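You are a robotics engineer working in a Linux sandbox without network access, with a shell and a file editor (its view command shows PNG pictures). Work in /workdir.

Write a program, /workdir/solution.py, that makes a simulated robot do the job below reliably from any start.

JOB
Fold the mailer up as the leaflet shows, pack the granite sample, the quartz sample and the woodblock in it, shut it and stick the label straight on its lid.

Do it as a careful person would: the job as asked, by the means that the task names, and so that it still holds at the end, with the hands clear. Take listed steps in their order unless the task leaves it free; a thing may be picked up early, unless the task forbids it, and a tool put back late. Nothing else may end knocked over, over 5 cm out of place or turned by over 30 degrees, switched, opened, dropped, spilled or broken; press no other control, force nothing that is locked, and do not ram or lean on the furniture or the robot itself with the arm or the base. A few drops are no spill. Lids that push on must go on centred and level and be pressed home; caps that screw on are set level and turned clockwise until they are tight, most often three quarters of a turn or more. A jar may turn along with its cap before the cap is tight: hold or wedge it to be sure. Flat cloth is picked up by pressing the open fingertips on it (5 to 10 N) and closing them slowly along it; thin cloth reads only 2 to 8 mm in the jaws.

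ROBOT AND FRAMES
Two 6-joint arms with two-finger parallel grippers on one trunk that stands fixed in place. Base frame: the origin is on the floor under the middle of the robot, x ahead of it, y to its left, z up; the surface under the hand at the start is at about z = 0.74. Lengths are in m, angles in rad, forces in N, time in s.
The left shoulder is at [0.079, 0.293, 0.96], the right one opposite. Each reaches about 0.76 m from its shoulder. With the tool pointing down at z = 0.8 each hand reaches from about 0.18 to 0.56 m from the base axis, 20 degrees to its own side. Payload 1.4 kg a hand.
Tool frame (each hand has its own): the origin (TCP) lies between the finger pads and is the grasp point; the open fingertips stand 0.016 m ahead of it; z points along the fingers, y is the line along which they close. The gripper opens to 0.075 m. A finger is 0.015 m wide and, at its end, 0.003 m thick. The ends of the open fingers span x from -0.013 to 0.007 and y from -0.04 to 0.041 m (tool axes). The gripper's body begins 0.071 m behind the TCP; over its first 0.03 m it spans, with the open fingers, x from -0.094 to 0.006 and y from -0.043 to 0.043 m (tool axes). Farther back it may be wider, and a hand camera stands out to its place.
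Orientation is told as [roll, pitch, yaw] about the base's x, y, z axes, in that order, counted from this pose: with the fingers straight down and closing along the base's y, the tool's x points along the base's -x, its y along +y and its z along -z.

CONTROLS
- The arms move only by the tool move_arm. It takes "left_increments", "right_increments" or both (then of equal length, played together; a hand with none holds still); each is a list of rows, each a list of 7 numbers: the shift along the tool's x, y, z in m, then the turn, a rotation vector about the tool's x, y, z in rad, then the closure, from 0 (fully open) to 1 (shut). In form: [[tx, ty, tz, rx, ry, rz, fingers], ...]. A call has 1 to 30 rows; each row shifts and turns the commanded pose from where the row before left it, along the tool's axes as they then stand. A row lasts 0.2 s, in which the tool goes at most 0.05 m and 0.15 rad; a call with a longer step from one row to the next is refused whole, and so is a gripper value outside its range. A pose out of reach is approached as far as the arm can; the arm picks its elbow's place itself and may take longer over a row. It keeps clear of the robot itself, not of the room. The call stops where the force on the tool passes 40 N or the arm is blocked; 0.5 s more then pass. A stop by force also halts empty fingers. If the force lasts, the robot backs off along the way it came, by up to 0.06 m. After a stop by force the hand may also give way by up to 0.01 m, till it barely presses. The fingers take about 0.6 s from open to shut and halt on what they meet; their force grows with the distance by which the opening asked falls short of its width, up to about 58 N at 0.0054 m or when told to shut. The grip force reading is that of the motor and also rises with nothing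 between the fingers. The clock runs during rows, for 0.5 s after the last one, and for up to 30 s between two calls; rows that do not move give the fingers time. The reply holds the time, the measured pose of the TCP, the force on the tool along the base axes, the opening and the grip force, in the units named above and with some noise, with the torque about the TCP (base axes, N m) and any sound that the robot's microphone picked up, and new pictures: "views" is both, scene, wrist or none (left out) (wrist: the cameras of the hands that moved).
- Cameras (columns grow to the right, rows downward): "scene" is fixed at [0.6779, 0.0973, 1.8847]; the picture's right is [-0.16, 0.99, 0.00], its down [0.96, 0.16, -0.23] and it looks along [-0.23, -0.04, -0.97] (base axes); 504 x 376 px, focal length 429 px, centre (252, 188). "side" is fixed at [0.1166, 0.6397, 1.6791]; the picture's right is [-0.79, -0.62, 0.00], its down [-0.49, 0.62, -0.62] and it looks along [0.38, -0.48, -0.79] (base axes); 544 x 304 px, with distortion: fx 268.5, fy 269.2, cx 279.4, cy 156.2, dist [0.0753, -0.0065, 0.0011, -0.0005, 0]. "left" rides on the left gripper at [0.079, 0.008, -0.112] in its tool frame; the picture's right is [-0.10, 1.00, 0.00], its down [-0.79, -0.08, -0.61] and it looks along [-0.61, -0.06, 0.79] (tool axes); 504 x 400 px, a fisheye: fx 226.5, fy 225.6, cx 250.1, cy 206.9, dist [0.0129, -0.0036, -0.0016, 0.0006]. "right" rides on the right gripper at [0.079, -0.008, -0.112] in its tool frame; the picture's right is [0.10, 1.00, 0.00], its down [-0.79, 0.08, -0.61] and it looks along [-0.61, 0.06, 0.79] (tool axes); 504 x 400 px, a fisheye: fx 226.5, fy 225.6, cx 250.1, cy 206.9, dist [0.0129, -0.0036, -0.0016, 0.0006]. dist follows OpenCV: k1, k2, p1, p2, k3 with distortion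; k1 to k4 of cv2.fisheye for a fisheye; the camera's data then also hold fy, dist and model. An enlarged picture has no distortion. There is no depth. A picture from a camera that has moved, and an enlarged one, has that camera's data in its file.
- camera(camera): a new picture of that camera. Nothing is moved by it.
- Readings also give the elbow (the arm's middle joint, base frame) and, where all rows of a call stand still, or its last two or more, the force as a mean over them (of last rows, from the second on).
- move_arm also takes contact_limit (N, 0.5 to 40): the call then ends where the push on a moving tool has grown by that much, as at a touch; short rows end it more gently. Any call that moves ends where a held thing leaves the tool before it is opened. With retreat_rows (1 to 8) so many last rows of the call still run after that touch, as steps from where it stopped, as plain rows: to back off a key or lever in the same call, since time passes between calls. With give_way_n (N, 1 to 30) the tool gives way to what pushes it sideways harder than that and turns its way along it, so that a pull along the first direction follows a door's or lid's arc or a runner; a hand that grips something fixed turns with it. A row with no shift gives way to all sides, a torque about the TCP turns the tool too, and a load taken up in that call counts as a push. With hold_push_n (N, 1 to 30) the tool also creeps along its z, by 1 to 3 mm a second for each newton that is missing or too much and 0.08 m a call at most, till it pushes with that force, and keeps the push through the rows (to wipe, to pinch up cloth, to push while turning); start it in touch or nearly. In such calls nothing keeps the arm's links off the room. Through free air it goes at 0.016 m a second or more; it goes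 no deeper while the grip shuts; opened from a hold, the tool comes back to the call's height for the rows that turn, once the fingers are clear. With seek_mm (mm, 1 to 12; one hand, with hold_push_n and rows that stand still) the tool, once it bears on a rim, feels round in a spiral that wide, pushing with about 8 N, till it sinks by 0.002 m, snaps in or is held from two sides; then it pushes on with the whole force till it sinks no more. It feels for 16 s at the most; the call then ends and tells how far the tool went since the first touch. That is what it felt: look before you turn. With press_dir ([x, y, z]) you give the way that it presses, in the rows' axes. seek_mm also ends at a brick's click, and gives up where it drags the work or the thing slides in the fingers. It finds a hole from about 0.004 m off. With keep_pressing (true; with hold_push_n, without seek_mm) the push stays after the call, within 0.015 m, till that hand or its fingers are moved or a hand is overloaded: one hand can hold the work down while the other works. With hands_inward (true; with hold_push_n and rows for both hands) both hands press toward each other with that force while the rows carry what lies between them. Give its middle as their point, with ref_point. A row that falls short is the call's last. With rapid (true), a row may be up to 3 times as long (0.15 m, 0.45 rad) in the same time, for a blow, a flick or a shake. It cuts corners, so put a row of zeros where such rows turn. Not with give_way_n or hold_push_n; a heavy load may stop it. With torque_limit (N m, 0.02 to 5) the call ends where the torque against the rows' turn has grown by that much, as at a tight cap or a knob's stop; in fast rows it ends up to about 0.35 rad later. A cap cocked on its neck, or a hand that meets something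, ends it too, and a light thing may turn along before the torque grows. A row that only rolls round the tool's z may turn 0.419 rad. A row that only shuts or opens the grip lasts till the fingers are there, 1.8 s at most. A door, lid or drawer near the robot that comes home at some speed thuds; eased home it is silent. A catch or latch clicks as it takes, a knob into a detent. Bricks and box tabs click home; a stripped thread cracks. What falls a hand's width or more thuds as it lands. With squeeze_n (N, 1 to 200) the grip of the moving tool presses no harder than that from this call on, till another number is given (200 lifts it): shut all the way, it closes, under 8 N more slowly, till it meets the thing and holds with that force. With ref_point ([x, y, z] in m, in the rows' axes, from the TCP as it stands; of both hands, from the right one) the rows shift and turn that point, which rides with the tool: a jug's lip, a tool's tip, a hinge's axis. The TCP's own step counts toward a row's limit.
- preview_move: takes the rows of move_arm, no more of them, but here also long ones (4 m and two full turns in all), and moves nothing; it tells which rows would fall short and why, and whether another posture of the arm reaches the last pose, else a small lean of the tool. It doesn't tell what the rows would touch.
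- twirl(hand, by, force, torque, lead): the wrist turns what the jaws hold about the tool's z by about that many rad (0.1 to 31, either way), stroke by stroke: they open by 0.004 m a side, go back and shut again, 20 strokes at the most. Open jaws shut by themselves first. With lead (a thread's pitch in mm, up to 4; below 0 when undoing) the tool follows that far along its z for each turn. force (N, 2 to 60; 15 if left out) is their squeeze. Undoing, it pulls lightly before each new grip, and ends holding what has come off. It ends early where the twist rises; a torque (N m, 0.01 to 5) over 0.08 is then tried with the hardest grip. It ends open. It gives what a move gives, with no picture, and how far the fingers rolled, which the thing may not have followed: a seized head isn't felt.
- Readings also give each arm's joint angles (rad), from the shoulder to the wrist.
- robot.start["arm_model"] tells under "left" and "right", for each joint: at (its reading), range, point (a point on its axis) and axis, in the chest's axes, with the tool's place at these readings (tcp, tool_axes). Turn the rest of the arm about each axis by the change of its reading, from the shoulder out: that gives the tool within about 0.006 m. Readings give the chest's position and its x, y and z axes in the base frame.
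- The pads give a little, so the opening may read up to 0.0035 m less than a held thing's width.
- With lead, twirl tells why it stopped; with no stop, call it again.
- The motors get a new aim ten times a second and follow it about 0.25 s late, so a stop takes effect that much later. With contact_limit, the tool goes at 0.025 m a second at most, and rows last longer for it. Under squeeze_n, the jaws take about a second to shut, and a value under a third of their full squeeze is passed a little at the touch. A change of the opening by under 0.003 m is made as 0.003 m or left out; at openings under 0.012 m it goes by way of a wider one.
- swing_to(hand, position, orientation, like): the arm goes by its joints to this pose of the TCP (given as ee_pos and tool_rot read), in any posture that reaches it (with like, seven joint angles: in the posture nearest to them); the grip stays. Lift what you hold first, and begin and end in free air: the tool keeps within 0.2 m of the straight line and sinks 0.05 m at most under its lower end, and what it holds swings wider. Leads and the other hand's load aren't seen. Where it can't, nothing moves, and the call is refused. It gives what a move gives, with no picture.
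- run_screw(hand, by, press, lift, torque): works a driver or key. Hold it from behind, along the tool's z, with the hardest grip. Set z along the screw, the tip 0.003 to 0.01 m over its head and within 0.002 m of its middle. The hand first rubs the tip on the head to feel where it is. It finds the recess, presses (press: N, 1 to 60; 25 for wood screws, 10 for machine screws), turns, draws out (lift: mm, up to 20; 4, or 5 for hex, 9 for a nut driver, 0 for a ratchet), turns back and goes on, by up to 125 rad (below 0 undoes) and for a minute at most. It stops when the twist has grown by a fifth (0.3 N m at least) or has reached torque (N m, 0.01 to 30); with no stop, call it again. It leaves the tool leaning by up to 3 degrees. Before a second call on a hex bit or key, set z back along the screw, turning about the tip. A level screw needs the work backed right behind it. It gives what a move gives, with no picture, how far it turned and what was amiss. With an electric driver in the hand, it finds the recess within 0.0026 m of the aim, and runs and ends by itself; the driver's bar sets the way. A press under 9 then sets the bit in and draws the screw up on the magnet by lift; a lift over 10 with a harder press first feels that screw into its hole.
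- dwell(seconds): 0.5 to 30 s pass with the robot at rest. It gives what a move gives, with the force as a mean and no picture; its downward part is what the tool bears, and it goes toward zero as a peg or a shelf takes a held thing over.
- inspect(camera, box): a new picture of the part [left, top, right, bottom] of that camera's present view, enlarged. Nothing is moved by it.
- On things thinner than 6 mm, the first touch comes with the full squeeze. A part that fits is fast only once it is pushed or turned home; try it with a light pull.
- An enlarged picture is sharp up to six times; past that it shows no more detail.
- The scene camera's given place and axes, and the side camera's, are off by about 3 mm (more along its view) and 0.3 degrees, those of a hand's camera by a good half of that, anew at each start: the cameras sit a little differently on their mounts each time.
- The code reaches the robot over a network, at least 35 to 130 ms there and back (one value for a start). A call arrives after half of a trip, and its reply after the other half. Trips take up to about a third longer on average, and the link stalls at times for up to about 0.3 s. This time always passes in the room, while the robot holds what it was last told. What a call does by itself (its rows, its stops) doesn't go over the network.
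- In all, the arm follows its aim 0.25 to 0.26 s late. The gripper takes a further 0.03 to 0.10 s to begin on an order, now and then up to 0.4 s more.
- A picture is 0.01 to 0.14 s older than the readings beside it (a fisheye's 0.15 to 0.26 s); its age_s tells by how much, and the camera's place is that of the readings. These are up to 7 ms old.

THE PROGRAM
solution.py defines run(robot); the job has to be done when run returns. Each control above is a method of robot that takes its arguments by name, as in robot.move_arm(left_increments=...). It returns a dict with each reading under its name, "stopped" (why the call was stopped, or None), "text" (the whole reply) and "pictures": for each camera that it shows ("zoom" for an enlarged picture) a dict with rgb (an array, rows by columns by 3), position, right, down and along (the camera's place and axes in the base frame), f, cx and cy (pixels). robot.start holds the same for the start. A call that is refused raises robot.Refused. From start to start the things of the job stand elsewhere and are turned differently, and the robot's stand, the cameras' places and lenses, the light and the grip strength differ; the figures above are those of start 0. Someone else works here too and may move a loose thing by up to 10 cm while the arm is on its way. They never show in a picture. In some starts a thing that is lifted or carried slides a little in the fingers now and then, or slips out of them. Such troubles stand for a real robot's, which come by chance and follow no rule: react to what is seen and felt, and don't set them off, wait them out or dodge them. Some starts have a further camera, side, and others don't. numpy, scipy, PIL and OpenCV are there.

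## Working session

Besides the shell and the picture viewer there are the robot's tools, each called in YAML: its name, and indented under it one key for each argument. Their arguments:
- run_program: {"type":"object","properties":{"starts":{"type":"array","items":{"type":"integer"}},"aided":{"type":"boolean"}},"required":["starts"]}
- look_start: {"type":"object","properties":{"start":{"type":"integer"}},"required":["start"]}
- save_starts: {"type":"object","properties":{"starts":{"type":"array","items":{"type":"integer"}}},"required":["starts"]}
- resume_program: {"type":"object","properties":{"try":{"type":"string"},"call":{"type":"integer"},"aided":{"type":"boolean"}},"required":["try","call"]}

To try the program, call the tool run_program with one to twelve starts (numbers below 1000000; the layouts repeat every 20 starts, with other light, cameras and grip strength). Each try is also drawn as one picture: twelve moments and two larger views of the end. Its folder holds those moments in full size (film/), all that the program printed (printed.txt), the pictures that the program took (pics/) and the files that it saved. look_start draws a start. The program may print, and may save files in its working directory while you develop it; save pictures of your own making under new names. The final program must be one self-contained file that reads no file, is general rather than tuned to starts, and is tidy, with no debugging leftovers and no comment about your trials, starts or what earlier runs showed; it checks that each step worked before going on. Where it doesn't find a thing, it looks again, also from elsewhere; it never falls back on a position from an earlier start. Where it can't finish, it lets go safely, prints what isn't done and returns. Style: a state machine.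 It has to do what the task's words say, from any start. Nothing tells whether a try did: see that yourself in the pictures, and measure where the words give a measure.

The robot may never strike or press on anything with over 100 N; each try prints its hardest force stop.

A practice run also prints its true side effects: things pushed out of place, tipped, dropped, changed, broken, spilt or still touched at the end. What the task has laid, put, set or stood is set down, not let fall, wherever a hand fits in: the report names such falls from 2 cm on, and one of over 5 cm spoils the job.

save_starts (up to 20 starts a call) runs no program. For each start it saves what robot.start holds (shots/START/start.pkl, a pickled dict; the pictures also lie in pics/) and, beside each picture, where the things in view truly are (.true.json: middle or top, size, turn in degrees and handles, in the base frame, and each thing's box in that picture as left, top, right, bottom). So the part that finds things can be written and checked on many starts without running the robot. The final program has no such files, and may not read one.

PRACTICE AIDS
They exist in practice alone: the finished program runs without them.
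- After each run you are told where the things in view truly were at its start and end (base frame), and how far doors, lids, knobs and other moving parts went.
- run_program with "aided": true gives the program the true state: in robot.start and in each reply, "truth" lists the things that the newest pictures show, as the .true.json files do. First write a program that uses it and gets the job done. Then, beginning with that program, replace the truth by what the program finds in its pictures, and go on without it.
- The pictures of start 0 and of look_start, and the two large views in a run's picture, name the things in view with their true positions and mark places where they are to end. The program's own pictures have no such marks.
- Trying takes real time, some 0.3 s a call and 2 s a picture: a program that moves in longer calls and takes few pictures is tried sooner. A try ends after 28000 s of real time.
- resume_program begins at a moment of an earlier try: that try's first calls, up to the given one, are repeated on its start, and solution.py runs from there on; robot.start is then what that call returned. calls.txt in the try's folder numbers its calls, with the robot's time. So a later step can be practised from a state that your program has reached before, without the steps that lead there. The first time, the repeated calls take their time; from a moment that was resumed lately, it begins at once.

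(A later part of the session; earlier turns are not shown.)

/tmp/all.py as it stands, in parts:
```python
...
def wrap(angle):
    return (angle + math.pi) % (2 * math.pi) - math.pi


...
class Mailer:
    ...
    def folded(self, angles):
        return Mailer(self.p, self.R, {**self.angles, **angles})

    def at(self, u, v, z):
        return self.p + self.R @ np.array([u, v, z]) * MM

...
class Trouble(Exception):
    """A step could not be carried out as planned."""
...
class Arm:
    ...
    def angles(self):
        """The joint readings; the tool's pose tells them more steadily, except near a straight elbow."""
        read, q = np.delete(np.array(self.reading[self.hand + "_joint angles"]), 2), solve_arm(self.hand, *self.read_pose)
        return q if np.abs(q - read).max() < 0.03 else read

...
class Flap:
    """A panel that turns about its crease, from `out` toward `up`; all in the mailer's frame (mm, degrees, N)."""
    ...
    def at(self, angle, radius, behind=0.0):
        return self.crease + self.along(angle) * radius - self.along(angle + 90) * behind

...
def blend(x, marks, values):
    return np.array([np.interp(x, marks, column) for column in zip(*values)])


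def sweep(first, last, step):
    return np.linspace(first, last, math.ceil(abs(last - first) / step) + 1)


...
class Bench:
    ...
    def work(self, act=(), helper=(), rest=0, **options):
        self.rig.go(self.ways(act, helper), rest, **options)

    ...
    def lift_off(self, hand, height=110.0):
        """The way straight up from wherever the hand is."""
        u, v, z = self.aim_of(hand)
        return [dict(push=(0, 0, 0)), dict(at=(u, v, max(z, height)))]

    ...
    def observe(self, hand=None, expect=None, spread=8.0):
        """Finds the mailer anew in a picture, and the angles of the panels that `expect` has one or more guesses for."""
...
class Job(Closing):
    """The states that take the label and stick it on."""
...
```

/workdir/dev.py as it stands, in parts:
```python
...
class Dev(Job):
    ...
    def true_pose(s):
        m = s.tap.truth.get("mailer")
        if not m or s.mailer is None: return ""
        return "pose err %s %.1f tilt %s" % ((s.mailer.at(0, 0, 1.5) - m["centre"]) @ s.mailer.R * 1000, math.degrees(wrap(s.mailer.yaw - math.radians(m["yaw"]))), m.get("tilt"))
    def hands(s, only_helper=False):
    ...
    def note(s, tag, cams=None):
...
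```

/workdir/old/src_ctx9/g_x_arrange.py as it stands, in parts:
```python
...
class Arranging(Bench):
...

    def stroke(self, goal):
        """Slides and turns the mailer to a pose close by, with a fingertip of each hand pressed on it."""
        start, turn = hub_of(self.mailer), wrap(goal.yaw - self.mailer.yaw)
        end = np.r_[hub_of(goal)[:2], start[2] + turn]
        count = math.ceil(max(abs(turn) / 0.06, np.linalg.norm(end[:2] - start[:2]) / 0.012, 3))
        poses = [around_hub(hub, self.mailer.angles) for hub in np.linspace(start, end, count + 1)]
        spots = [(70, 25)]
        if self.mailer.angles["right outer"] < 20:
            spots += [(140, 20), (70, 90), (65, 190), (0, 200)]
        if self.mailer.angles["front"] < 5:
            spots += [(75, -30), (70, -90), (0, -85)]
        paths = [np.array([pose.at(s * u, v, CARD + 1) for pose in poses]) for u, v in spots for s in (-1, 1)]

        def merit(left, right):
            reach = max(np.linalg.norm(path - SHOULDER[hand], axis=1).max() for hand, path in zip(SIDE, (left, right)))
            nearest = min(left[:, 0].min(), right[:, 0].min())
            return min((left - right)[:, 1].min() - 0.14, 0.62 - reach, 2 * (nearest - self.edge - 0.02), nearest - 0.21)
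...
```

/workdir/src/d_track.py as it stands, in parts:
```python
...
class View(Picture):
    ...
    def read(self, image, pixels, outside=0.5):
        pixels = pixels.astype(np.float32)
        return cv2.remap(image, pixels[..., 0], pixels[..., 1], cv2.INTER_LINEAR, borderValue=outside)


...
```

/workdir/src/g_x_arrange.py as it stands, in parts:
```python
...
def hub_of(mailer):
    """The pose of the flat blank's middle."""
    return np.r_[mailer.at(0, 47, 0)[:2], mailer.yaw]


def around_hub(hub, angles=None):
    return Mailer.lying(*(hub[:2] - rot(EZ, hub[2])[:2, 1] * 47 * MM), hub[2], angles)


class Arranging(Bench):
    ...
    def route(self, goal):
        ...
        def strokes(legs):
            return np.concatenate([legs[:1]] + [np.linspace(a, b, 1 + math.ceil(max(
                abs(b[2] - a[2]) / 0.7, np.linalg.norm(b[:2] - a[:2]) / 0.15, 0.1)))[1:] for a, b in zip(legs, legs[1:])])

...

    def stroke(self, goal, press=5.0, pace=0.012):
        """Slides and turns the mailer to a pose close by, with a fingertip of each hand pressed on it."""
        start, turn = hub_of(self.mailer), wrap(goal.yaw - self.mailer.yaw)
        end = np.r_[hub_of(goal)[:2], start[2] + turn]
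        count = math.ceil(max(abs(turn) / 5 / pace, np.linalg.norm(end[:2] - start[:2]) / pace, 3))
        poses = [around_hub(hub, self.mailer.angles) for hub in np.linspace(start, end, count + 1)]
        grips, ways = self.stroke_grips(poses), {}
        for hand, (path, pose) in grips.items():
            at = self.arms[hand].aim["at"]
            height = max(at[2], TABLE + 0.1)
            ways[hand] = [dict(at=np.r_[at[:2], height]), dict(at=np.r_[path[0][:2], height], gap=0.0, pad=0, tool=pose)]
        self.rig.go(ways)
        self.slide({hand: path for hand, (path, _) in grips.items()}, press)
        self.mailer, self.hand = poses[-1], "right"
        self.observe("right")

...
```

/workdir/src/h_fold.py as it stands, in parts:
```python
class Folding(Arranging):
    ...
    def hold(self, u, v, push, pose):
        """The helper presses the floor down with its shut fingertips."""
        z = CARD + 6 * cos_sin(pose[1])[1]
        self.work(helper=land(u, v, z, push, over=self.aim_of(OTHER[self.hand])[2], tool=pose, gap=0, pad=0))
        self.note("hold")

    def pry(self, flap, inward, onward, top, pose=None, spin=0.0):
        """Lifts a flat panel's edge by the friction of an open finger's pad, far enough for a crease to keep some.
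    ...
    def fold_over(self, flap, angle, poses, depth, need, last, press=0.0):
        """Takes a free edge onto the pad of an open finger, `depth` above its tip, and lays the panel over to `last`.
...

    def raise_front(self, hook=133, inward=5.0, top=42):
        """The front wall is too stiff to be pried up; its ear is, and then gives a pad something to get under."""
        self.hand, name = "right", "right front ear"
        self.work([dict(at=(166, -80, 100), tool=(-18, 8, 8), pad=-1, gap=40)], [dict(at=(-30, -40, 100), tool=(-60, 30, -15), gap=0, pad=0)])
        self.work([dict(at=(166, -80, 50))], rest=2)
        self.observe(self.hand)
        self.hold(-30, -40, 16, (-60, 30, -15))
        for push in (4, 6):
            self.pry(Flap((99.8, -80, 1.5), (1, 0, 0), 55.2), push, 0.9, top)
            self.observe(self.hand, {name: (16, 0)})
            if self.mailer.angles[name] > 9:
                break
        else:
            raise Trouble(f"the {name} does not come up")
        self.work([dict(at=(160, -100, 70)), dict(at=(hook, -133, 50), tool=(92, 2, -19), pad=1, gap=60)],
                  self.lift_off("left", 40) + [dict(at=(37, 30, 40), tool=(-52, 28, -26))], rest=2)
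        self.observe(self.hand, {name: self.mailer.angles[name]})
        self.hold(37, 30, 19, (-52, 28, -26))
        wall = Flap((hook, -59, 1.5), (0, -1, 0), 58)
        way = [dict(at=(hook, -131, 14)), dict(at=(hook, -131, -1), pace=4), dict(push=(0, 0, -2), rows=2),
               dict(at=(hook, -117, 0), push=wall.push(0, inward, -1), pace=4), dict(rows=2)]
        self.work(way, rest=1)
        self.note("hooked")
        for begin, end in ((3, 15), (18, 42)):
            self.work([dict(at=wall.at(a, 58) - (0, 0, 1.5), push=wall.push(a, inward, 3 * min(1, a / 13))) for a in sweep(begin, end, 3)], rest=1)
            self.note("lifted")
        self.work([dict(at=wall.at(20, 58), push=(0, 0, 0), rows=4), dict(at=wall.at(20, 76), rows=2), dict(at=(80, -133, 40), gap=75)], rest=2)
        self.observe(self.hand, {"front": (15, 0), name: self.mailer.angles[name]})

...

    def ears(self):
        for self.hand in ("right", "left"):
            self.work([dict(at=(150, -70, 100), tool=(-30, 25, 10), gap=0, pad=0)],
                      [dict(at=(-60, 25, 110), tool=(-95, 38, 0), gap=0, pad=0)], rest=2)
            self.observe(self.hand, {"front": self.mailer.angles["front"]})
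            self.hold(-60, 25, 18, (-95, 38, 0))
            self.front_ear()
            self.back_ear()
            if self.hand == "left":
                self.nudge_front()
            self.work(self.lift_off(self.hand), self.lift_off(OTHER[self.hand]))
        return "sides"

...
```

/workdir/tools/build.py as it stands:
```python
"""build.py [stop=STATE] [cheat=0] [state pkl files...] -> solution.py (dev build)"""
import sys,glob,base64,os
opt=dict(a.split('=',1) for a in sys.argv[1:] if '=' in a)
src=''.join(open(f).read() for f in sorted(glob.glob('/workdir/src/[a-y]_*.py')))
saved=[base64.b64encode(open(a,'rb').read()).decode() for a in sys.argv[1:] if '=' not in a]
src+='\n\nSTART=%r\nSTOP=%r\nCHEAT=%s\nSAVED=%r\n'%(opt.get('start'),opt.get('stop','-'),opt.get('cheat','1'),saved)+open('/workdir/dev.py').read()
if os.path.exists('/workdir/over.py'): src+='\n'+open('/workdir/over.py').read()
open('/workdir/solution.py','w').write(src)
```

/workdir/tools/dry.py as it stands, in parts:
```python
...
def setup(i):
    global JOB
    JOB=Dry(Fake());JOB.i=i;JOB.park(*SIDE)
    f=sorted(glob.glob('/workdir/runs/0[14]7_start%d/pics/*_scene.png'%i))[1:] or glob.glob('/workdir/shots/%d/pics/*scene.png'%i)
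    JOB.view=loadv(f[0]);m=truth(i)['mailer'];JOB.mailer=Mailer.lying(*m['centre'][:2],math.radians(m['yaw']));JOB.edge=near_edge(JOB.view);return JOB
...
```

```bash
cd /workdir; python3 - <<'E'
def sub(f,a,b,n=1):
    s=open(f).read(); assert s.count(a)>=1,(f,a); open(f,'w').write(s.replace(a,b) if n==0 else s.replace(a,b,n))
f='src/h_fold.py'
s=open(f).read();i=s.index('    def raise_front(self');j=s.index('    def ears(self')
s=s[:i]+'''    def raise_front(self, top=42, hook=108, heading=104, inward=5.0):
        """The front wall is too stiff to be pried up; its ear is, and then gives a pad something to get under."""
        name = "right front ear"
        self.work([dict(at=(166, -80, 100), tool=(-18, 8, 8), pad=-1, gap=40)], [dict(at=(-30, -40, 100), tool=(-60, 30, -15), gap=0, pad=0)])
        self.work([dict(at=(166, -80, 50))], rest=2)
        self.observe(self.hand)
        self.hold(-30, -40, 16, (-60, 30, -15))
        for push in (4, 6):
            self.pry(Flap((99.8, -80, 1.5), (1, 0, 0), 55.2), push, 0.9, top)
            self.observe(self.hand, {name: (16, 0, 30)})
            if self.mailer.angles[name] > 9:
                break
        else:
            raise Trouble(f"the {name} does not come up")
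        self.work([dict(at=(160, -100, 70)), dict(at=(hook, -133, 50), tool=(heading, 2, -17), pad=1, gap=60)],
                  self.lift_off("left", 40) + [dict(at=(37, 30, 40), tool=(-52, 28, -26))], rest=2)
        self.observe(self.hand, {name: self.mailer.angles[name]})
        self.hold(37, 30, 19, (-52, 28, -26))
        wall = Flap((hook, -59, 1.5), (0, -1, 0), 60)
        way = [dict(at=(hook, -132, 14)), dict(at=(hook, -132, -1), pace=4), dict(push=(0, 0, -2), rows=2),
               dict(at=(hook, -120, 0), push=wall.push(0, inward, -0.5), pace=4), dict(rows=2)]
        self.work(way, rest=1)
        self.note("hooked")
        for begin, end in ((3, 15), (18, 45)):
            self.work([dict(at=wall.at(a, 60) - (0, 0, 1.5), push=wall.push(a, inward, 3.5 * min(1, a / 13))) for a in sweep(begin, end, 3)], rest=1)
            self.note("lifted")
        self.work([dict(at=wall.at(20, 60), push=(0, 0, 0), rows=4), dict(at=wall.at(20, 76), rows=2),
                   dict(at=(80, -133, 40), tool=(92, 2, -19), gap=75)], rest=2)
        self.observe(self.hand, {"front": (15, 0), name: self.mailer.angles[name]})

    def front_wall(self):
        """The front wall is taken from below and bent well over, so that it stands by itself."""
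        self.hand, wall = "right", Flap((80, -59, 1.5), (0, -1, 0), 63)
        if self.mailer.at(80, -122, 0)[0] < self.edge - 0.012:
            self.work([dict(at=(80, -133, 100), tool=(92, 2, -19), pad=1, gap=75)], [dict(at=(37, 30, 100), tool=(-52, 28, -26), gap=0, pad=0)])
            self.work([dict(at=(80, -133, 40))], [dict(at=(37, 30, 40))], rest=2)
            self.observe(self.hand)
            self.hold(37, 30, 19, (-52, 28, -26))
            depth = 15
        else:
            self.raise_front()
            depth = min(15, wall.at(self.mailer.angles["front"], 63)[2] - 3)
            if depth < 4:
                raise Trouble("the front wall does not come up")
        self.fold_over(wall, self.mailer.angles["front"], [(92, 2, -19), (90, 35, -18)], depth, 3.5, 148, 7.5)
        self.observe(self.hand, {"front": (88, 60), "right front ear": (-8, 10)})
        self.work(helper=self.lift_off("left"))
        if self.mailer.angles["front"] < 70:
            raise Trouble("the front wall does not stand")
        return "ears"

'''+s[j:]
open(f,'w').write(s)
f='src/g_x_arrange.py'
sub(f,'''    def stroke(self, goal, press=5.0, pace=0.012):
        """Slides and turns the mailer to a pose close by, with a fingertip of each hand pressed on it."""
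        start, turn = hub_of(self.mailer), wrap(goal.yaw - self.mailer.yaw)
        end = np.r_[hub_of(goal)[:2], start[2] + turn]
        count = math.ceil(max(abs(turn) / 5 / pace, np.linalg.norm(end[:2] - start[:2]) / pace, 3))
        poses = [around_hub(hub, self.mailer.angles) for hub in np.linspace(start, end, count + 1)]
''','''    def stroke(self, goal):
        """Slides and turns the mailer to a pose close by, with a fingertip of each hand pressed on it.

        The fingertips creep on the card, so they go somewhat farther than the mailer is to."""
        start = hub_of(self.mailer)
        step = np.r_[1.17 * (hub_of(goal) - start)[:2], 1.3 * wrap(goal.yaw - self.mailer.yaw)]
        count = math.ceil(max(abs(step[2]) / 0.05, np.linalg.norm(step[:2]) / 0.01, 3))
        poses = [around_hub(hub, self.mailer.angles) for hub in np.linspace(start, start + step, count + 1)]
''')
sub(f,'''grips.items()}, press)
        self.mailer, self.hand = poses[-1], "right"''','''grips.items()}, 12)
        self.mailer, self.hand = goal.folded(self.mailer.angles), "right"''')
sub(f,'abs(b[2] - a[2]) / 0.7, np.linalg.norm(b[:2] - a[:2]) / 0.15','abs(b[2] - a[2]) / 0.56, np.linalg.norm(b[:2] - a[:2]) / 0.13')
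E
cat > over.py <<'E'

def _raise(s):
    Job.raise_front(s, *{2: (55, 108, 104), 8: (42, 108, 104), 12: (55, 115, 92), 17: (42, 112, 104)}[s.layout])
Dev.raise_front = _raise
E
python3 tools/build.py stop=sides cheat=0; sed -i 's/JOB.i=i;/JOB.i=JOB.layout=i;/' tools/dry.py; python3 tools/dry.py 2 8 12 17 3 stop=sides times=1
```

```text
-- 2
plan 1, clear 0, to_middle 13, front_wall 65, ears 106 189
-- 8
plan 1, clear 13, clear 0, to_middle 12, front_wall 64, ears 106 200
-- 12
   slide:1277<stroke:1326 r n=15 bodyr=4@14
plan 1, clear 13, clear 0, to_middle 12, front_wall 65, ears 106 201
-- 17
plan 1, clear 12, clear 12, clear 0, to_middle 13, front_wall 64, ears 106 212
-- 3
plan 1, clear 15, clear 0, to_middle 14, front_wall 37, ears 106 176
```

run_program:
  starts: [2,8,12,17,3]
  aided: true

```text
start 2: the program ran to its end; ended at 130 s after 79 calls; force stops 0; side effects: sample box is still touched; picture: runs/051_start2/film.png
truly, at the start (base frame, m): mailer middle [0.415, 0.061, 0.741], turned -70.0 degrees; granite sample middle [0.54, 0.474, 0.749], turned 45.0 degrees; mailer inside top [0.418, 0.063, 0.743], turned -70.0 degrees; quartz sample middle [0.612, 0.324, 0.749], turned 15.0 degrees; woodblock middle [0.342, -0.261, 0.749], turned -23.0 degrees; label middle [0.596, -0.253, 0.815], turned -88.0 degrees; mailer right front ear middle [0.373, -0.088, 0.741], turned to -0.0 degrees (shut 90.0, open 0.0); mailer front wall middle [0.33, 0.031, 0.741], turned to 0.0 degrees (shut 90.0, open 0.0); mailer right outer wall middle [0.46, -0.066, 0.741], turned to -0.0 degrees (shut 90.0, open 0.0); mailer right wall top middle [0.472, -0.099, 0.741], turned to 0.0 degrees (shut 90.0, open 0.0); mailer right inner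 wall middle [0.484, -0.131, 0.741], turned to 0.0 degrees (shut 90.0, open 0.0); mailer right back ear middle [0.541, -0.027, 0.741], turned to 0.0 degrees (shut 90.0, open 0.0); mailer left front ear middle [0.288, 0.15, 0.741], turned to -0.0 degrees (shut 90.0, open 0.0); mailer back wall middle [0.5, 0.092, 0.741], turned to -0.0 degrees (shut 90.0, open 0.0); mailer left inner wall middle [0.345, 0.253, 0.741], turned to 0.0 degrees (shut 90.0, open 0.0); mailer left outer wall middle [0.369, 0.188, 0.741], turned to -0.0 degrees (shut 90.0, open 0.0)
truly, at the end (base frame, m): mailer middle [0.397, 0.047, 0.741], turned -88.0 degrees; granite sample middle [0.54, 0.474, 0.749], turned 45.0 degrees; mailer inside top [0.401, 0.047, 0.743], turned -88.0 degrees; quartz sample middle [0.612, 0.324, 0.749], turned 15.0 degrees; woodblock middle [0.342, -0.261, 0.749], turned -23.0 degrees; label middle [0.596, -0.253, 0.815], turned -88.0 degrees; mailer back wall middle [0.488, 0.05, 0.741], turned to 0.0 degrees (shut 90.0, open 0.0); mailer right front ear middle [0.312, -0.079, 0.752], turned to 23.5 degrees (shut 90.0, open 0.0); mailer front wall middle [0.307, 0.045, 0.741], turned to 0.0 degrees (shut 90.0, open 0.0); mailer right outer wall middle [0.401, -0.088, 0.742], turned to 0.0 degrees (shut 90.0, open 0.0); mailer right back ear middle [0.49, -0.076, 0.742], turned to 0.1 degrees (shut 90.0, open 0.0); mailer right wall top middle [0.402, -0.123, 0.742], turned to -0.0 degrees (shut 90.0, open 0.0); mailer lid middle [0.577, 0.052, 0.742], turned to -0.0 degrees (shut 90.0, open 0.0); mailer left outer wall middle [0.393, 0.182, 0.742], turned to 0.1 degrees (shut 90.0, open 0.0); mailer left back ear middle [0.483, 0.176, 0.742], turned to 0.2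 degrees (shut 90.0, open 0.0); mailer right lid wing middle [0.581, -0.063, 0.742], turned to 0.1 degrees (shut 90.0, open 0.0)
truly, parts that move: mailer right front ear turns from 90 (shut) to 0 (open) degrees: -0 at the start, -0 to 52.6 on the way, 23.5 at the end; mailer front wall turns from 90 (shut) to 0 (open) degrees: 0 at the start, 0 to 11.1 on the way, 0 at the end; mailer right outer wall turns from 90 (shut) to 0 (open) degrees: -0 at the start, -0 to 0.1 on the way, 0 at the end; mailer right wall top turns from 90 (shut) to 0 (open) degrees: 0 at the start, 0 to 0 on the way, -0 at the end; mailer right inner wall turns from 90 (shut) to 0 (open) degrees: 0 at the start, 0 to 0 on the way, -0 at the end; mailer right back ear turns from 90 (shut) to 0 (open) degrees: 0 at the start, 0 to 0.1 on the way, 0.1 at the end; mailer left front ear turns from 90 (shut) to 0 (open) degrees: -0 at the start, -0 to 0.1 on the way, 0.1 at the end; mailer back wall turns from 90 (shut) to 0 (open) degrees: -0 at the start, -0 to -0 on the way, 0 at the end
FAILED in front_wall the front wall does not come up

start 8: the program ran to its end; ended at 148 s after 91 calls; force stops 0; side effects: sample box is still touched; picture: runs/051_start8/film.png
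truly, at the start (base frame, m): mailer middle [0.34, 0.088, 0.741], turned -82.0 degrees; granite sample middle [0.36, 0.367, 0.749], turned 77.0 degrees; mailer inside top [0.344, 0.089, 0.743], turned -82.0 degrees; quartz sample middle [0.473, 0.328, 0.749], turned -34.0 degrees; woodblock middle [0.359, -0.371, 0.749], turned 57.0 degrees; label middle [0.478, -0.317, 0.815], turned -82.0 degrees; mailer left front ear middle [0.234, 0.201, 0.741], turned to -0.0 degrees (shut 90.0, open 0.0); mailer left outer wall middle [0.321, 0.222, 0.741], turned to -0.0 degrees (shut 90.0, open 0.0); mailer front wall middle [0.25, 0.076, 0.741], turned to -0.0 degrees (shut 90.0, open 0.0); mailer left wall top middle [0.316, 0.256, 0.741], turned to 0.0 degrees (shut 90.0, open 0.0); mailer right front ear middle [0.269, -0.049, 0.741], turned to -0.0 degrees (shut 90.0, open 0.0); mailer left inner wall middle [0.311, 0.29, 0.741], turned to 0.0 degrees (shut 90.0, open 0.0); mailer left back ear middle [0.41, 0.226, 0.741], turned to 0.0 degrees (shut 90.0, open 0.0); mailer back wall middle [0.43, 0.101, 0.741], turned to -0.0 degrees (shut 90.0, open 0.0); mailer right wall top middle [0.363, -0.08, 0.741], turned to 0.0 degrees (shut 90.0, open 0.0); mailer right outer wall middle [0.359, -0.046, 0.741], turned to -0.0 degrees (shut 90.0, open 0.0)
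truly, at the end (base frame, m): mailer middle [0.398, 0.07, 0.741], turned -90.0 degrees; granite sample middle [0.36, 0.367, 0.749], turned 77.0 degrees; mailer inside top [0.402, 0.07, 0.743], turned -90.0 degrees; quartz sample middle [0.486, 0.352, 0.749], turned -34.0 degrees; woodblock middle [0.359, -0.371, 0.749], turned 57.0 degrees; label middle [0.478, -0.317, 0.815], turned -82.0 degrees; mailer back wall middle [0.489, 0.07, 0.742], turned to 0.1 degrees (shut 90.0, open 0.0); mailer right front ear middle [0.308, -0.054, 0.749], turned to 15.8 degrees (shut 90.0, open 0.0); mailer front wall middle [0.308, 0.071, 0.741], turned to 0.0 degrees (shut 90.0, open 0.0); mailer right outer wall middle [0.398, -0.065, 0.742], turned to 0.0 degrees (shut 90.0, open 0.0); mailer right back ear middle [0.487, -0.056, 0.742], turned to 0.1 degrees (shut 90.0, open 0.0); mailer right wall top middle [0.397, -0.099, 0.742], turned to 0.7 degrees (shut 90.0, open 0.0); mailer lid middle [0.578, 0.069, 0.742], turned to -0.1 degrees (shut 90.0, open 0.0); mailer left back ear middle [0.489, 0.196, 0.742], turned to 0.1 degrees (shut 90.0, open 0.0); mailer left outer wall middle [0.399, 0.205, 0.742], turned to 0.1 degrees (shut 90.0, open 0.0); mailer right lid wing middle [0.578, -0.046, 0.742], turned to 0.2 degrees (shut 90.0, open 0.0)
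truly, parts that move: mailer left front ear turns from 90 (shut) to 0 (open) degrees: -0 at the start, -0 to -0 on the way, 0 at the end; mailer left outer wall turns from 90 (shut) to 0 (open) degrees: -0 at the start, -0.1 to 0.1 on the way, 0.1 at the end; mailer front wall turns from 90 (shut) to 0 (open) degrees: -0 at the start, -0 to 11.9 on the way, 0 at the end; mailer left wall top turns from 90 (shut) to 0 (open) degrees: 0 at the start, 0 to 1.3 on the way, 1.2 at the end; mailer right front ear turns from 90 (shut) to 0 (open) degrees: -0 at the start, -0 to 39.7 on the way, 15.8 at the end; mailer left inner wall turns from 90 (shut) to 0 (open) degrees: 0 at the start, 0 to 0 on the way, 0 at the end; mailer left back ear turns from 90 (shut) to 0 (open) degrees: 0 at the start, 0 to 0.1 on the way, 0.1 at the end; mailer back wall turns from 90 (shut) to 0 (open) degrees: -0 at the start, -0 to 0.1 on the way, 0.1 at the end
FAILED in front_wall the front wall does not come up

start 12: the program ran to its end; ended at 151 s after 91 calls; force stops 0; side effects: sample box is still touched; picture: runs/051_start12/film.png
truly, at the start (base frame, m): mailer middle [0.426, 0.05, 0.741], turned -74.0 degrees; granite sample middle [0.358, 0.374, 0.749], turned 96.0 degrees; mailer inside top [0.43, 0.052, 0.743], turned -74.0 degrees; quartz sample middle [0.451, 0.307, 0.749], turned 0.0 degrees; woodblock middle [0.331, -0.282, 0.749], turned -76.0 degrees; label middle [0.525, -0.244, 0.815], turned -72.0 degrees; mailer left front ear middle [0.305, 0.147, 0.741], turned to -0.0 degrees (shut 90.0, open 0.0); mailer left outer wall middle [0.389, 0.18, 0.741], turned to -0.0 degrees (shut 90.0, open 0.0); mailer left wall top middle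 [0.379, 0.214, 0.741], turned to 0.0 degrees (shut 90.0, open 0.0); mailer left inner wall middle [0.37, 0.247, 0.741], turned to 0.0 degrees (shut 90.0, open 0.0); mailer front wall middle [0.339, 0.026, 0.741], turned to 0.0 degrees (shut 90.0, open 0.0); mailer right front ear middle [0.375, -0.095, 0.741], turned to -0.0 degrees (shut 90.0, open 0.0); mailer left back ear middle [0.477, 0.196, 0.741], turned to 0.0 degrees (shut 90.0, open 0.0); mailer back wall middle [0.513, 0.075, 0.741], turned to -0.0 degrees (shut 90.0, open 0.0); mailer right outer wall middle [0.463, -0.079, 0.741], turned to -0.0 degrees (shut 90.0, open 0.0); mailer right wall top middle [0.473, -0.113, 0.741], turned to 0.0 degrees (shut 90.0, open 0.0)
truly, at the end (base frame, m): mailer middle [0.383, 0.066, 0.741], turned -89.0 degrees; granite sample middle [0.358, 0.374, 0.749], turned 96.0 degrees; mailer inside top [0.387, 0.066, 0.743], turned -89.0 degrees; quartz sample middle [0.497, 0.334, 0.749], turned 0.0 degrees; woodblock middle [0.331, -0.282, 0.749], turned -76.0 degrees; label middle [0.525, -0.244, 0.815], turned -72.0 degrees; mailer back wall middle [0.473, 0.068, 0.741], turned to 0.0 degrees (shut 90.0, open 0.0); mailer right front ear middle [0.297, -0.06, 0.753], turned to 23.3 degrees (shut 90.0, open 0.0); mailer front wall middle [0.293, 0.064, 0.742], turned to 1.2 degrees (shut 90.0, open 0.0); mailer right outer wall middle [0.386, -0.069, 0.741], turned to 0.0 degrees (shut 90.0, open 0.0); mailer right back ear middle [0.475, -0.058, 0.742], turned to 0.1 degrees (shut 90.0, open 0.0); mailer right wall top middle [0.387, -0.104, 0.742], turned to -0.0 degrees (shut 90.0, open 0.0); mailer lid middle [0.562, 0.07, 0.742], turned to 0.0 degrees (shut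 90.0, open 0.0); mailer left outer wall middle [0.38, 0.201, 0.742], turned to 0.0 degrees (shut 90.0, open 0.0); mailer left back ear middle [0.469, 0.194, 0.742], turned to 0.0 degrees (shut 90.0, open 0.0); mailer right inner wall middle [0.387, -0.138, 0.742], turned to -0.0 degrees (shut 90.0, open 0.0)
truly, parts that move: mailer left front ear turns from 90 (shut) to 0 (open) degrees: -0 at the start, -0 to -0 on the way, 0 at the end; mailer left outer wall turns from 90 (shut) to 0 (open) degrees: -0 at the start, -0 to 0.1 on the way, 0 at the end; mailer left wall top turns from 90 (shut) to 0 (open) degrees: 0 at the start, 0 to 0.5 on the way, 0.5 at the end; mailer left inner wall turns from 90 (shut) to 0 (open) degrees: 0 at the start, 0 to 0 on the way, -0 at the end; mailer front wall turns from 90 (shut) to 0 (open) degrees: 0 at the start, 0 to 1.2 on the way, 1.2 at the end; mailer right front ear turns from 90 (shut) to 0 (open) degrees: -0 at the start, -0 to 51.2 on the way, 23.3 at the end; mailer left back ear turns from 90 (shut) to 0 (open) degrees: 0 at the start, 0 to 0 on the way, 0 at the end; mailer back wall turns from 90 (shut) to 0 (open) degrees: -0 at the start, -0 to -0 on the way, 0 at the end
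FAILED in front_wall the front wall does not come up

start 17: the program ran to its end; ended at 162 s after 97 calls; force stops 0; side effects: sample box is still touched; picture: runs/051_start17/film.png
truly, at the start (base frame, m): mailer middle [0.449, 0.017, 0.741], turned -102.0 degrees; granite sample middle [0.299, 0.302, 0.749], turned 5.0 degrees; mailer inside top [0.453, 0.017, 0.743], turned -102.0 degrees; quartz sample middle [0.437, 0.355, 0.749], turned 76.0 degrees; woodblock middle [0.316, -0.298, 0.749], turned 171.0 degrees; label middle [0.524, -0.238, 0.815], turned -121.0 degrees; mailer left front ear middle [0.388, 0.16, 0.741], turned to -0.0 degrees (shut 90.0, open 0.0); mailer right front ear middle [0.335, -0.087, 0.741], turned to -0.0 degrees (shut 90.0, open 0.0); mailer left outer wall middle [0.477, 0.149, 0.741], turned to -0.0 degrees (shut 90.0, open 0.0); mailer left wall top middle [0.485, 0.183, 0.741], turned to 0.0 degrees (shut 90.0, open 0.0); mailer front wall middle [0.361, 0.036, 0.741], turned to 0.0 degrees (shut 90.0, open 0.0); mailer left inner wall middle [0.492, 0.217, 0.741], turned to 0.0 degrees (shut 90.0, open 0.0); mailer right outer wall middle [0.42, -0.115, 0.741], turned to -0.0 degrees (shut 90.0, open 0.0); mailer right wall top middle [0.413, -0.149, 0.741], turned to 0.0 degrees (shut 90.0, open 0.0); mailer right inner wall middle [0.406, -0.182, 0.741], turned to 0.0 degrees (shut 90.0, open 0.0); mailer left back ear middle [0.563, 0.122, 0.741], turned to 0.0 degrees (shut 90.0, open 0.0)
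truly, at the end (base frame, m): mailer middle [0.405, 0.087, 0.741], turned -90.0 degrees; granite sample middle [0.282, 0.343, 0.749], turned 4.0 degrees; mailer inside top [0.409, 0.087, 0.743], turned -90.0 degrees; quartz sample middle [0.455, 0.381, 0.749], turned 77.0 degrees; woodblock middle [0.316, -0.298, 0.749], turned 171.0 degrees; label middle [0.524, -0.238, 0.815], turned -121.0 degrees; mailer back wall middle [0.495, 0.088, 0.742], turned to 0.1 degrees (shut 90.0, open 0.0); mailer right front ear middle [0.316, -0.038, 0.751], turned to 18.8 degrees (shut 90.0, open 0.0); mailer front wall middle [0.314, 0.087, 0.742], turned to 1.4 degrees (shut 90.0, open 0.0); mailer right outer wall middle [0.405, -0.048, 0.742], turned to 0.0 degrees (shut 90.0, open 0.0); mailer right back ear middle [0.495, -0.038, 0.742], turned to 0.2 degrees (shut 90.0, open 0.0); mailer right wall top middle [0.406, -0.083, 0.742], turned to 1.0 degrees (shut 90.0, open 0.0); mailer lid middle [0.584, 0.088, 0.742], turned to -0.1 degrees (shut 90.0, open 0.0); mailer left back ear middle [0.493, 0.214, 0.742], turned to 0.1 degrees (shut 90.0, open 0.0); mailer left outer wall middle [0.404, 0.222, 0.742], turned to 0.1 degrees (shut 90.0, open 0.0); mailer right lid wing middle [0.585, -0.027, 0.742], turned to 0.1 degrees (shut 90.0, open 0.0)
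truly, parts that move: mailer left front ear turns from 90 (shut) to 0 (open) degrees: -0 at the start, -0 to 0.1 on the way, 0.1 at the end; mailer right front ear turns from 90 (shut) to 0 (open) degrees: -0 at the start, -0 to 37.7 on the way, 18.8 at the end; mailer left outer wall turns from 90 (shut) to 0 (open) degrees: -0 at the start, -0 to 0.1 on the way, 0.1 at the end; mailer left wall top turns from 90 (shut) to 0 (open) degrees: 0 at the start, 0 to 0 on the way, 0 at the end; mailer front wall turns from 90 (shut) to 0 (open) degrees: 0 at the start, 0 to 9.9 on the way, 1.4 at the end; mailer left inner wall turns from 90 (shut) to 0 (open) degrees: 0 at the start, 0 to 0 on the way, 0 at the end; mailer right outer wall turns from 90 (shut) to 0 (open) degrees: -0 at the start, -0 to -0 on the way, 0 at the end; mailer right wall top turns from 90 (shut) to 0 (open) degrees: 0 at the start, 0 to 1.1 on the way, 1 at the end
FAILED in front_wall the front wall does not come up

start 3: the program ran to its end; ended at 261 s after 125 calls; force stops 0; side effects: none; picture: runs/051_start3/film.png
truly, at the start (base frame, m): mailer middle [0.454, -0.037, 0.741], turned -106.0 degrees; granite sample middle [0.538, 0.384, 0.749], turned -96.0 degrees; mailer inside top [0.458, -0.038, 0.743], turned -106.0 degrees; quartz sample middle [0.627, 0.218, 0.749], turned 64.0 degrees; woodblock middle [0.433, -0.449, 0.749], turned -84.0 degrees; label middle [0.567, -0.387, 0.815], turned -88.0 degrees; mailer right inner wall middle [0.398, -0.233, 0.741], turned to 0.0 degrees (shut 90.0, open 0.0); mailer right wall top middle [0.407, -0.2, 0.741], turned to 0.0 degrees (shut 90.0, open 0.0); mailer right front ear middle [0.334, -0.133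, 0.741], turned to -0.0 degrees (shut 90.0, open 0.0); mailer right outer wall middle [0.417, -0.167, 0.741], turned to -0.0 degrees (shut 90.0, open 0.0); mailer right back ear middle [0.505, -0.183, 0.741], turned to 0.0 degrees (shut 90.0, open 0.0); mailer front wall middle [0.368, -0.012, 0.741], turned to 0.0 degrees (shut 90.0, open 0.0); mailer back wall middle [0.541, -0.062, 0.741], turned to -0.0 degrees (shut 90.0, open 0.0); mailer right lid wing middle [0.595, -0.198, 0.741], turned to 0.0 degrees (shut 90.0, open 0.0); label feeder middle [0.61, -0.385, 0.777], turned -88.0 degrees; mailer lid middle [0.627, -0.087, 0.741], turned to -0.0 degrees (shut 90.0, open 0.0)
truly, at the end (base frame, m): mailer middle [0.403, 0.051, 0.741], turned -91.0 degrees; granite sample middle [0.538, 0.384, 0.749], turned -96.0 degrees; mailer inside top [0.407, 0.051, 0.743], turned -91.0 degrees; quartz sample middle [0.611, 0.237, 0.749], turned 64.0 degrees; woodblock middle [0.433, -0.449, 0.749], turned -84.0 degrees; label middle [0.567, -0.387, 0.815], turned -88.0 degrees; mailer left front ear middle [0.369, 0.155, 0.773], turned to 81.7 degrees (shut 90.0, open 0.0); mailer right front ear middle [0.367, -0.052, 0.773], turned to 80.7 degrees (shut 90.0, open 0.0); mailer right back ear middle [0.491, -0.05, 0.768], turned to 88.0 degrees (shut 90.0, open 0.0); mailer right outer wall middle [0.402, -0.084, 0.742], turned to 0.1 degrees (shut 90.0, open 0.0); mailer front wall middle [0.342, 0.052, 0.773], turned to 86.0 degrees (shut 90.0, open 0.0); mailer left outer wall middle [0.405, 0.186, 0.742], turned to 0.0 degrees (shut 90.0, open 0.0); mailer left wall top middle [0.405, 0.221, 0.742], turned to 0.0 degrees (shut 90.0, open 0.0); mailer back wall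 middle [0.494, 0.05, 0.742], turned to 0.0 degrees (shut 90.0, open 0.0); mailer right wall top middle [0.401, -0.118, 0.742], turned to 0.6 degrees (shut 90.0, open 0.0); mailer left inner wall middle [0.405, 0.255, 0.742], turned to -0.0 degrees (shut 90.0, open 0.0)
truly, parts that move: mailer right inner wall turns from 90 (shut) to 0 (open) degrees: 0 at the start, -0.1 to 0 on the way, -0.1 at the end; mailer right wall top turns from 90 (shut) to 0 (open) degrees: 0 at the start, 0 to 0.9 on the way, 0.6 at the end; mailer right front ear turns from 90 (shut) to 0 (open) degrees: -0 at the start, -20 to 152 on the way, 80.7 at the end; mailer right outer wall turns from 90 (shut) to 0 (open) degrees: -0 at the start, -0 to 0.3 on the way, 0.1 at the end; mailer right back ear turns from 90 (shut) to 0 (open) degrees: 0 at the start, 0 to 166 on the way, 88 at the end; mailer front wall turns from 90 (shut) to 0 (open) degrees: 0 at the start, 0 to 143.5 on the way, 86 at the end; mailer back wall turns from 90 (shut) to 0 (open) degrees: -0 at the start, -0 to -0 on the way, 0 at the end; mailer right lid wing turns from 90 (shut) to 0 (open) degrees: 0 at the start, 0 to 0 on the way, 0 at the end
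```

```bash
cd /workdir; for s in 2 8 12 17; do echo "-- $s"; grep -E "stroke|TEXT" runs/051_start$s/log.txt; sed -n '/== front_wall/,$p' runs/051_start$s/log.txt | grep -E "hooked|lifted|look" | tail -5| cut -c1-230| sed 's/pose err//; s/tilt 0$//'; done; sed -n '/== to_middle/,$p' runs/051_start3/log.txt | grep -v "^slid\|^hold" | cut -c1-200 | sed 's/pose err//; s/tilt 0$//'
```

```text
-- 2
  stroke (0.415 0.062 -70) -> (0.395 0.050 -90) miss [ 9.2 -7.2] 2.9
  stroke (0.404 0.043 -87) -> (0.395 0.050 -90) miss [ 1.8 -0.9] 0.9
  look #67 right n=358 rfe 22/23  [-0.6 -0.7 -0.1] 0.1 
hooked #70 t122 r [ 108 -120    0] d[-2  0  3] F[-1  7 -2] w60.0/3 l [37 30  5] d[ 1 -1  2] F[  1   0 -22] w0.0/39 | rfe=20 |  [-0.6 -0.7  0.9] 0.1 
lifted #72 t124 r [ 108 -117   16] d[-3  0  1] F[0 5 3] w60.0/3 l [37 30  5] d[1 0 2] F[  0   0 -21] w0.0/39 | fron=11 rfe=34 |  [-0.6 -0.7  0.9] 0.1 
lifted #74 t127 r [ 108 -101   42] d[-13  38  16] F[0 0 0] w59.7/0 l [37 30  5] d[2 1 2] F[  0   0 -22] w0.0/39 | rfe=24 |  [-1.6 -1.7  0.9] -0.9 
  look #76 right n=311 fron 0/0 rfe 22/24  [-1.   0.2  1. ] -0.2 
-- 8
  stroke (0.340 0.088 -82) -> (0.395 0.070 -90) miss [-5.5  0.4] 4.0
  stroke (0.390 0.070 -86) -> (0.395 0.070 -90) miss [3.6 2.8] -1.1
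  look #79 right n=345 rfe 14/15  [-1.3 -0.3  0.7] 0.3 
hooked #82 t140 r [ 108 -120    0] d[0 2 1] F[-1  6 -2] w61.1/2 l [37 30  5] d[-1  0  4] F[  1   0 -23] w0.0/37 | rfe=14 |  [-1.3 -0.3  1.7] 0.3 
lifted #84 t142 r [ 108 -117   16] d[ 1  1 -1] F[0 5 3] w61.4/2 l [37 30  5] d[-1  0  5] F[  1  -1 -23] w0.0/38 | fron=12 rfe=22 |  [-1.3 -0.3  1.7] 0.3 
lifted #86 t145 r [ 108 -101   42] d[-11  34  12] F[1 0 0] w60.8/0 l [37 30  5] d[0 1 5] F[  0   0 -23] w0.0/37 | rfe=16 |  [-2.3 -1.4  1.7] -0.7 
  look #88 right n=307 fron 1/0 rfe 14/16  [-1.7  0.2  1.6] -0.1 
-- 12
  stroke (0.426 0.051 -74) -> (0.382 0.070 -90) miss [9. 2.] 5.2
  stroke (0.391 0.072 -85) -> (0.382 0.070 -90) miss [ 1.9 -1.9] 1.3
  look #79 right n=356 rfe 21/23  [-0.8 -0.8 -0.2] 0.2 
hooked #82 t143 r [ 115 -120    0] d[-1  2  2] F[ 0  6 -1] w60.0/2 l [37 30  5] d[ 0 -1 -2] F[ -1  -1 -19] w0.0/34 | rfe=16 |  [-0.8 -0.8  0.8] 0.2 
lifted #84 t145 r [ 115 -117   16] d[-15  39  18] F[ 1 -1  1] w59.5/0 l [37 30  5] d[ 0 -2 -2] F[ -1   0 -19] w0.0/34 | fron=1 rfe=23 |  [-0.8 -0.8  0.8] 0.2 
lifted #86 t148 r [ 115 -101   42] d[-11  35  12] F[1 0 0] w59.5/0 l [37 30  5] d[ 0 -2 -2] F[  0   0 -20] w0.0/34 | fron=1 rfe=23 |  [-0.8 -0.8  0.8] 0.2 
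  look #88 right n=313 fron 2/1 rfe 22/23  [-0.7 -0.3  1. ] 0.3 
-- 17
  stroke (0.449 0.018 -102) -> (0.395 0.090 -90) miss [6.9 0.9] -1.6
  look #85 right n=351 rfe 13/14  [-2.3  0.3  0.8] 0.5 
hooked #88 t154 r [ 112 -120    0] d[0 1 1] F[-1  7 -3] w59.2/2 l [37 30  5] d[-1  0  2] F[  0   0 -23] w0.0/45 | rfe=8 |  [-2.2 -0.7  1.8] -0.5 
lifted #90 t156 r [ 112 -117   16] d[-1  1  1] F[1 4 2] w59.6/3 l [37 30  5] d[-1  0  2] F[  0   0 -23] w0.0/45 | fron=10 rfe=27 |  [-2.2 -0.7  1.8] -0.5 
lifted #92 t158 r [ 112 -101   42] d[-6 32 12] F[-1  1  0] w58.8/0 l [37 30  5] d[0 3 1] F[  0   0 -21] w0.0/46 | fron=1 rfe=19 |  [-4.2 -3.7  1.8] -1.5 
  look #94 right n=312 fron 2/1 rfe 17/19  [-2.6 -0.8  1.6] 0.4 
== to_middle #53 t90
  look #60 right n=414   [0.3 3.1 0.6] -0.2 
  stroke (0.457 -0.038 -106) -> (0.395 0.050 -90) miss [7.1 1.5] -2.2
== front_wall #61 t108
  look #64 right n=309   [0.7 2.8 0.1] -0.2 
caught #67 t120 r [ 79 -95  36] d[-2  6 -2] F[2 2 3] w39.1/2 l [37 30  5] d[ 0  3 -1] F[  0  -1 -20] w0.0/42 | fron=49 |  [-0.2 -0.2  1.1] -1.2 
folded #69 t123 r [ 80 -16  30] d[-3 -2  7] F[-3  6 -9] w26.2/1 l [37 30  5] d[ 1  3 -1] F[  0   0 -20] w0.0/43 | fron=139 rfe=-9 |  [-0.1 -1.2  1.1] -1.2 
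  look #73 right n=329 fron 88/86 rfe -8/-8  [-0.7  1.5  2.1] 0.2 
== ears #75 t147
  look #77 right n=419 fron 89/86 lfe 0/-8  [1.5 5.  1.9] -0.0 
ear folded #81 t163 r [ 63 -39  19] d[-1 -3 -1] F[-1  0 -1] w0.0/39 l [-60  25   6] d[-2  2 -2] F[  0  -1 -19] w0.0/43 | fron=79 lfe=-8 rfe=152 |  [1.5 5.  1.9] -0.0 
  look #83 right n=405 fron 89/79 lfe 0/-8 rfe 82/81  [0.7 4.3 1.9] 0.1 
  look #85 right n=257 fron 89/79 lfe 0/-8  [1.9 3.9 1.3] 0.2 
pried #88 t179 r [141  85  37] d[ 4 -1 -1] F[-4  0 -1] w50.2/2 l [-60  26   6] d[-2  1 -2] F[  0   0 -19] w0.0/43 | fron=79 lfe=-8 rbe=37 |  [1.9 3.9 1.3] 0.2 
  look #90 right n=276 fron 89/79 lfe 0/-8 rbe 13/14  [1.4 4.1 1.6] 0.2 
caught #92 t185 r [132  90  35] d[-7 -5 -2] F[-1  1 -1] w32.0/0 l [-60  26   6] d[-2  1 -2] F[  0   0 -19] w0.0/42 | fron=79 lfe=-8 rbe=59 |  [1.4 4.1 1.6] 0.2 
folded #94 t189 r [59 85 19] d[ 0 -1 -3] F[-1  1 -1] w26.2/0 l [-60  26   6] d[-2  1 -2] F[ -1   0 -18] w0.0/43 | fron=79 lfe=-8 rbe=166 |  [1.4 4.1 1.6] 0.2 
  look #96 right n=265 fron 89/79 lfe 0/-8 rbe 84/88  [0.7 4.8 2.3] 0.2 
  look #99 left n=382 fron 91/79 lfe 0/-8 rbe 84/88  [-0.2  1.9 -0.8] 0.3 
ear folded #103 t211 l [ 63 -38  18] d[ 0 -4  0] F[-1  0  0] w0.0/43 r [-60  25   6] d[ 0 -1  4] F[  1   1 -22] w0.0/42 | fron=77 lfe=154 rfe=81 rbe=88 |  [-0.2  1.9  0.2] 0.3 
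  look #105 left n=379 fron 96/78 lfe 82/82 rbe 84/88  [0.1 3.7 0.1] 0.6 
  look #107 left n=240 fron 96/78 rbe 84/88  [ 0.2  2.7 -0.7] 0.2 
pried #110 t226 l [141  85  37] d[ 7 -3 -3] F[-5  1 -1] w50.8/2 r [-60  24   7] d[ 0 -1  4] F[  1   1 -22] w0.0/44 | fron=78 lbe=35 rfe=81 rbe=88 |  [ 0.2  2.7 -0.7] 0.2 
  look #112 left n=253 fron 96/78 lbe 12/13 rbe 84/88  [-1.1  4.  -0.1] 0.4 
caught #114 t233 l [132  89  35] d[-3 -5 -3] F[-1  0  0] w32.5/0 r [-61  23   6] d[ 1 -1  4] F[  0   0 -22] w0.0/43 | fron=78 lbe=54 rfe=81 rbe=88 |  [-1.1  4.  -0.1] 0.4 
folded #116 t237 l [59 85 19] d[ 0 -1  0] F[-1  1 -1] w26.5/0 r [-61  23   6] d[ 0 -1  4] F[  1   1 -21] w0.0/43 | fron=78 lbe=161 rfe=81 rbe=88 |  [-1.1  4.  -0.1] 0.4 
  look #118 left n=239 fron 96/78 lbe 84/85 rbe 84/88  [-0.4  4.3  0.1] 0.4 
nudged #120 t244 l [ 60 -70  45] d[-2  0  2] F[ 0  2 -1] w0.0/43 r [-60  22   6] d[ 0 -2  4] F[  1   1 -21] w0.0/43 | fron=92 lfe=82 rfe=81 rbe=88 |  [-0.4  4.3  0.1] 0.4 
  look #123 left n=290 fron 85/86 rbe 84/88  [ 0.   2.5 -0.6] 0.3 
```

```bash
cd /workdir
python3 - <<'E'
f='src/h_fold.py'
s=open(f).read();i=s.index('        self.work([dict(at=(160, -100, 70))');j=s.index('    def front_wall(self')
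s=s[:i]+'''        self.work([dict(at=(160, -100, 70)), dict(at=(hook, -133, 50), tool=(heading, 2, -lean), pad=1, gap=70)],
                  self.lift_off("left", 40) + [dict(at=(37, 30, 40), tool=(-52, 28, -26))], rest=2)
        self.observe(self.hand, {name: self.mailer.angles[name]})
        self.hold(37, 30, 19, (-52, 28, -26))
        wall = Flap((hook, -59, 1.5), (0, -1, 0), 60)
        way = [dict(at=(hook, -130, 14)), dict(at=(hook, -130, -1), pace=4), dict(push=(0, 0, -2), rows=2),
               dict(at=(hook, -117, 0), push=(0, 4, -0.5), pace=4), dict(rows=2)]
        self.work(way, rest=1)
        self.note("hooked")
        for begin, end in ((4, 24), (28, 40), (44, last)):
            self.work([dict(at=wall.at(a, 58) - (np.interp(a, (5, 35), (0, inward)), 0, 1.5),
                            push=blend(a, (0, 16, 35, 60), [(0, 4, 0), (-1, 5, 2.6), (-1, 4.5, 2.4), (0, 3.6, 1.6)]))
                       for a in sweep(begin, end, 4)], rest=1)
            self.note("lifted")
        self.work([dict(at=wall.at(30, 58) - (inward, 0, 0), push=(0, 0, 0), rows=4), dict(at=wall.at(30, 76) - (inward, 0, 0), rows=2),
                   dict(at=(80, -133, 40), tool=(92, 2, -19), gap=75)], rest=2)
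        self.observe(self.hand, {"front": (15, 0), name: (20, 35)})

'''+s[j:]
s=s.replace('top=42, hook=108, heading=104, inward=5.0','top=42, hook=130, heading=92, lean=35, inward=12, last=60')
open(f,'w').write(s)
E
cat > over.py <<'E'

def _raise(s):
    Job.raise_front(s, *{2: (42, 130, 92, 35, 12, 60), 8: (55, 122, 92, 38, 4, 52), 12: (42, 128, 92, 28, 8, 60), 17: (55, 108, 112, 36, 2, 50)}[s.layout])
Dev.raise_front = _raise
E
python3 tools/build.py stop=ears cheat=0; python3 tools/dry.py 2 8 12 17 stop=ears times=1
```

```text
-- 2
   raise_front:1427<_raise:2021 r n=15 bodyr=-7@6 bodyr'=-3@6
plan 1, clear 0, to_middle 13, front_wall 65 82
-- 8
   raise_front:1427<_raise:2021 r n=15 bodyr=-13@8 bodyr'=-9@8
   raise_front:1430<_raise:2021 r n=7 bodyr'=1@0
plan 1, clear 13, clear 0, to_middle 12, front_wall 66 95
-- 12
   slide:1277<stroke:1326 r n=15 bodyr=4@14
plan 1, clear 13, clear 0, to_middle 12, front_wall 65 95
-- 17
   raise_front:1427<_raise:2021 r n=15 bodyr=-5@6 bodyr'=-1@6
plan 1, clear 12, clear 12, clear 0, to_middle 13, front_wall 66 107
```

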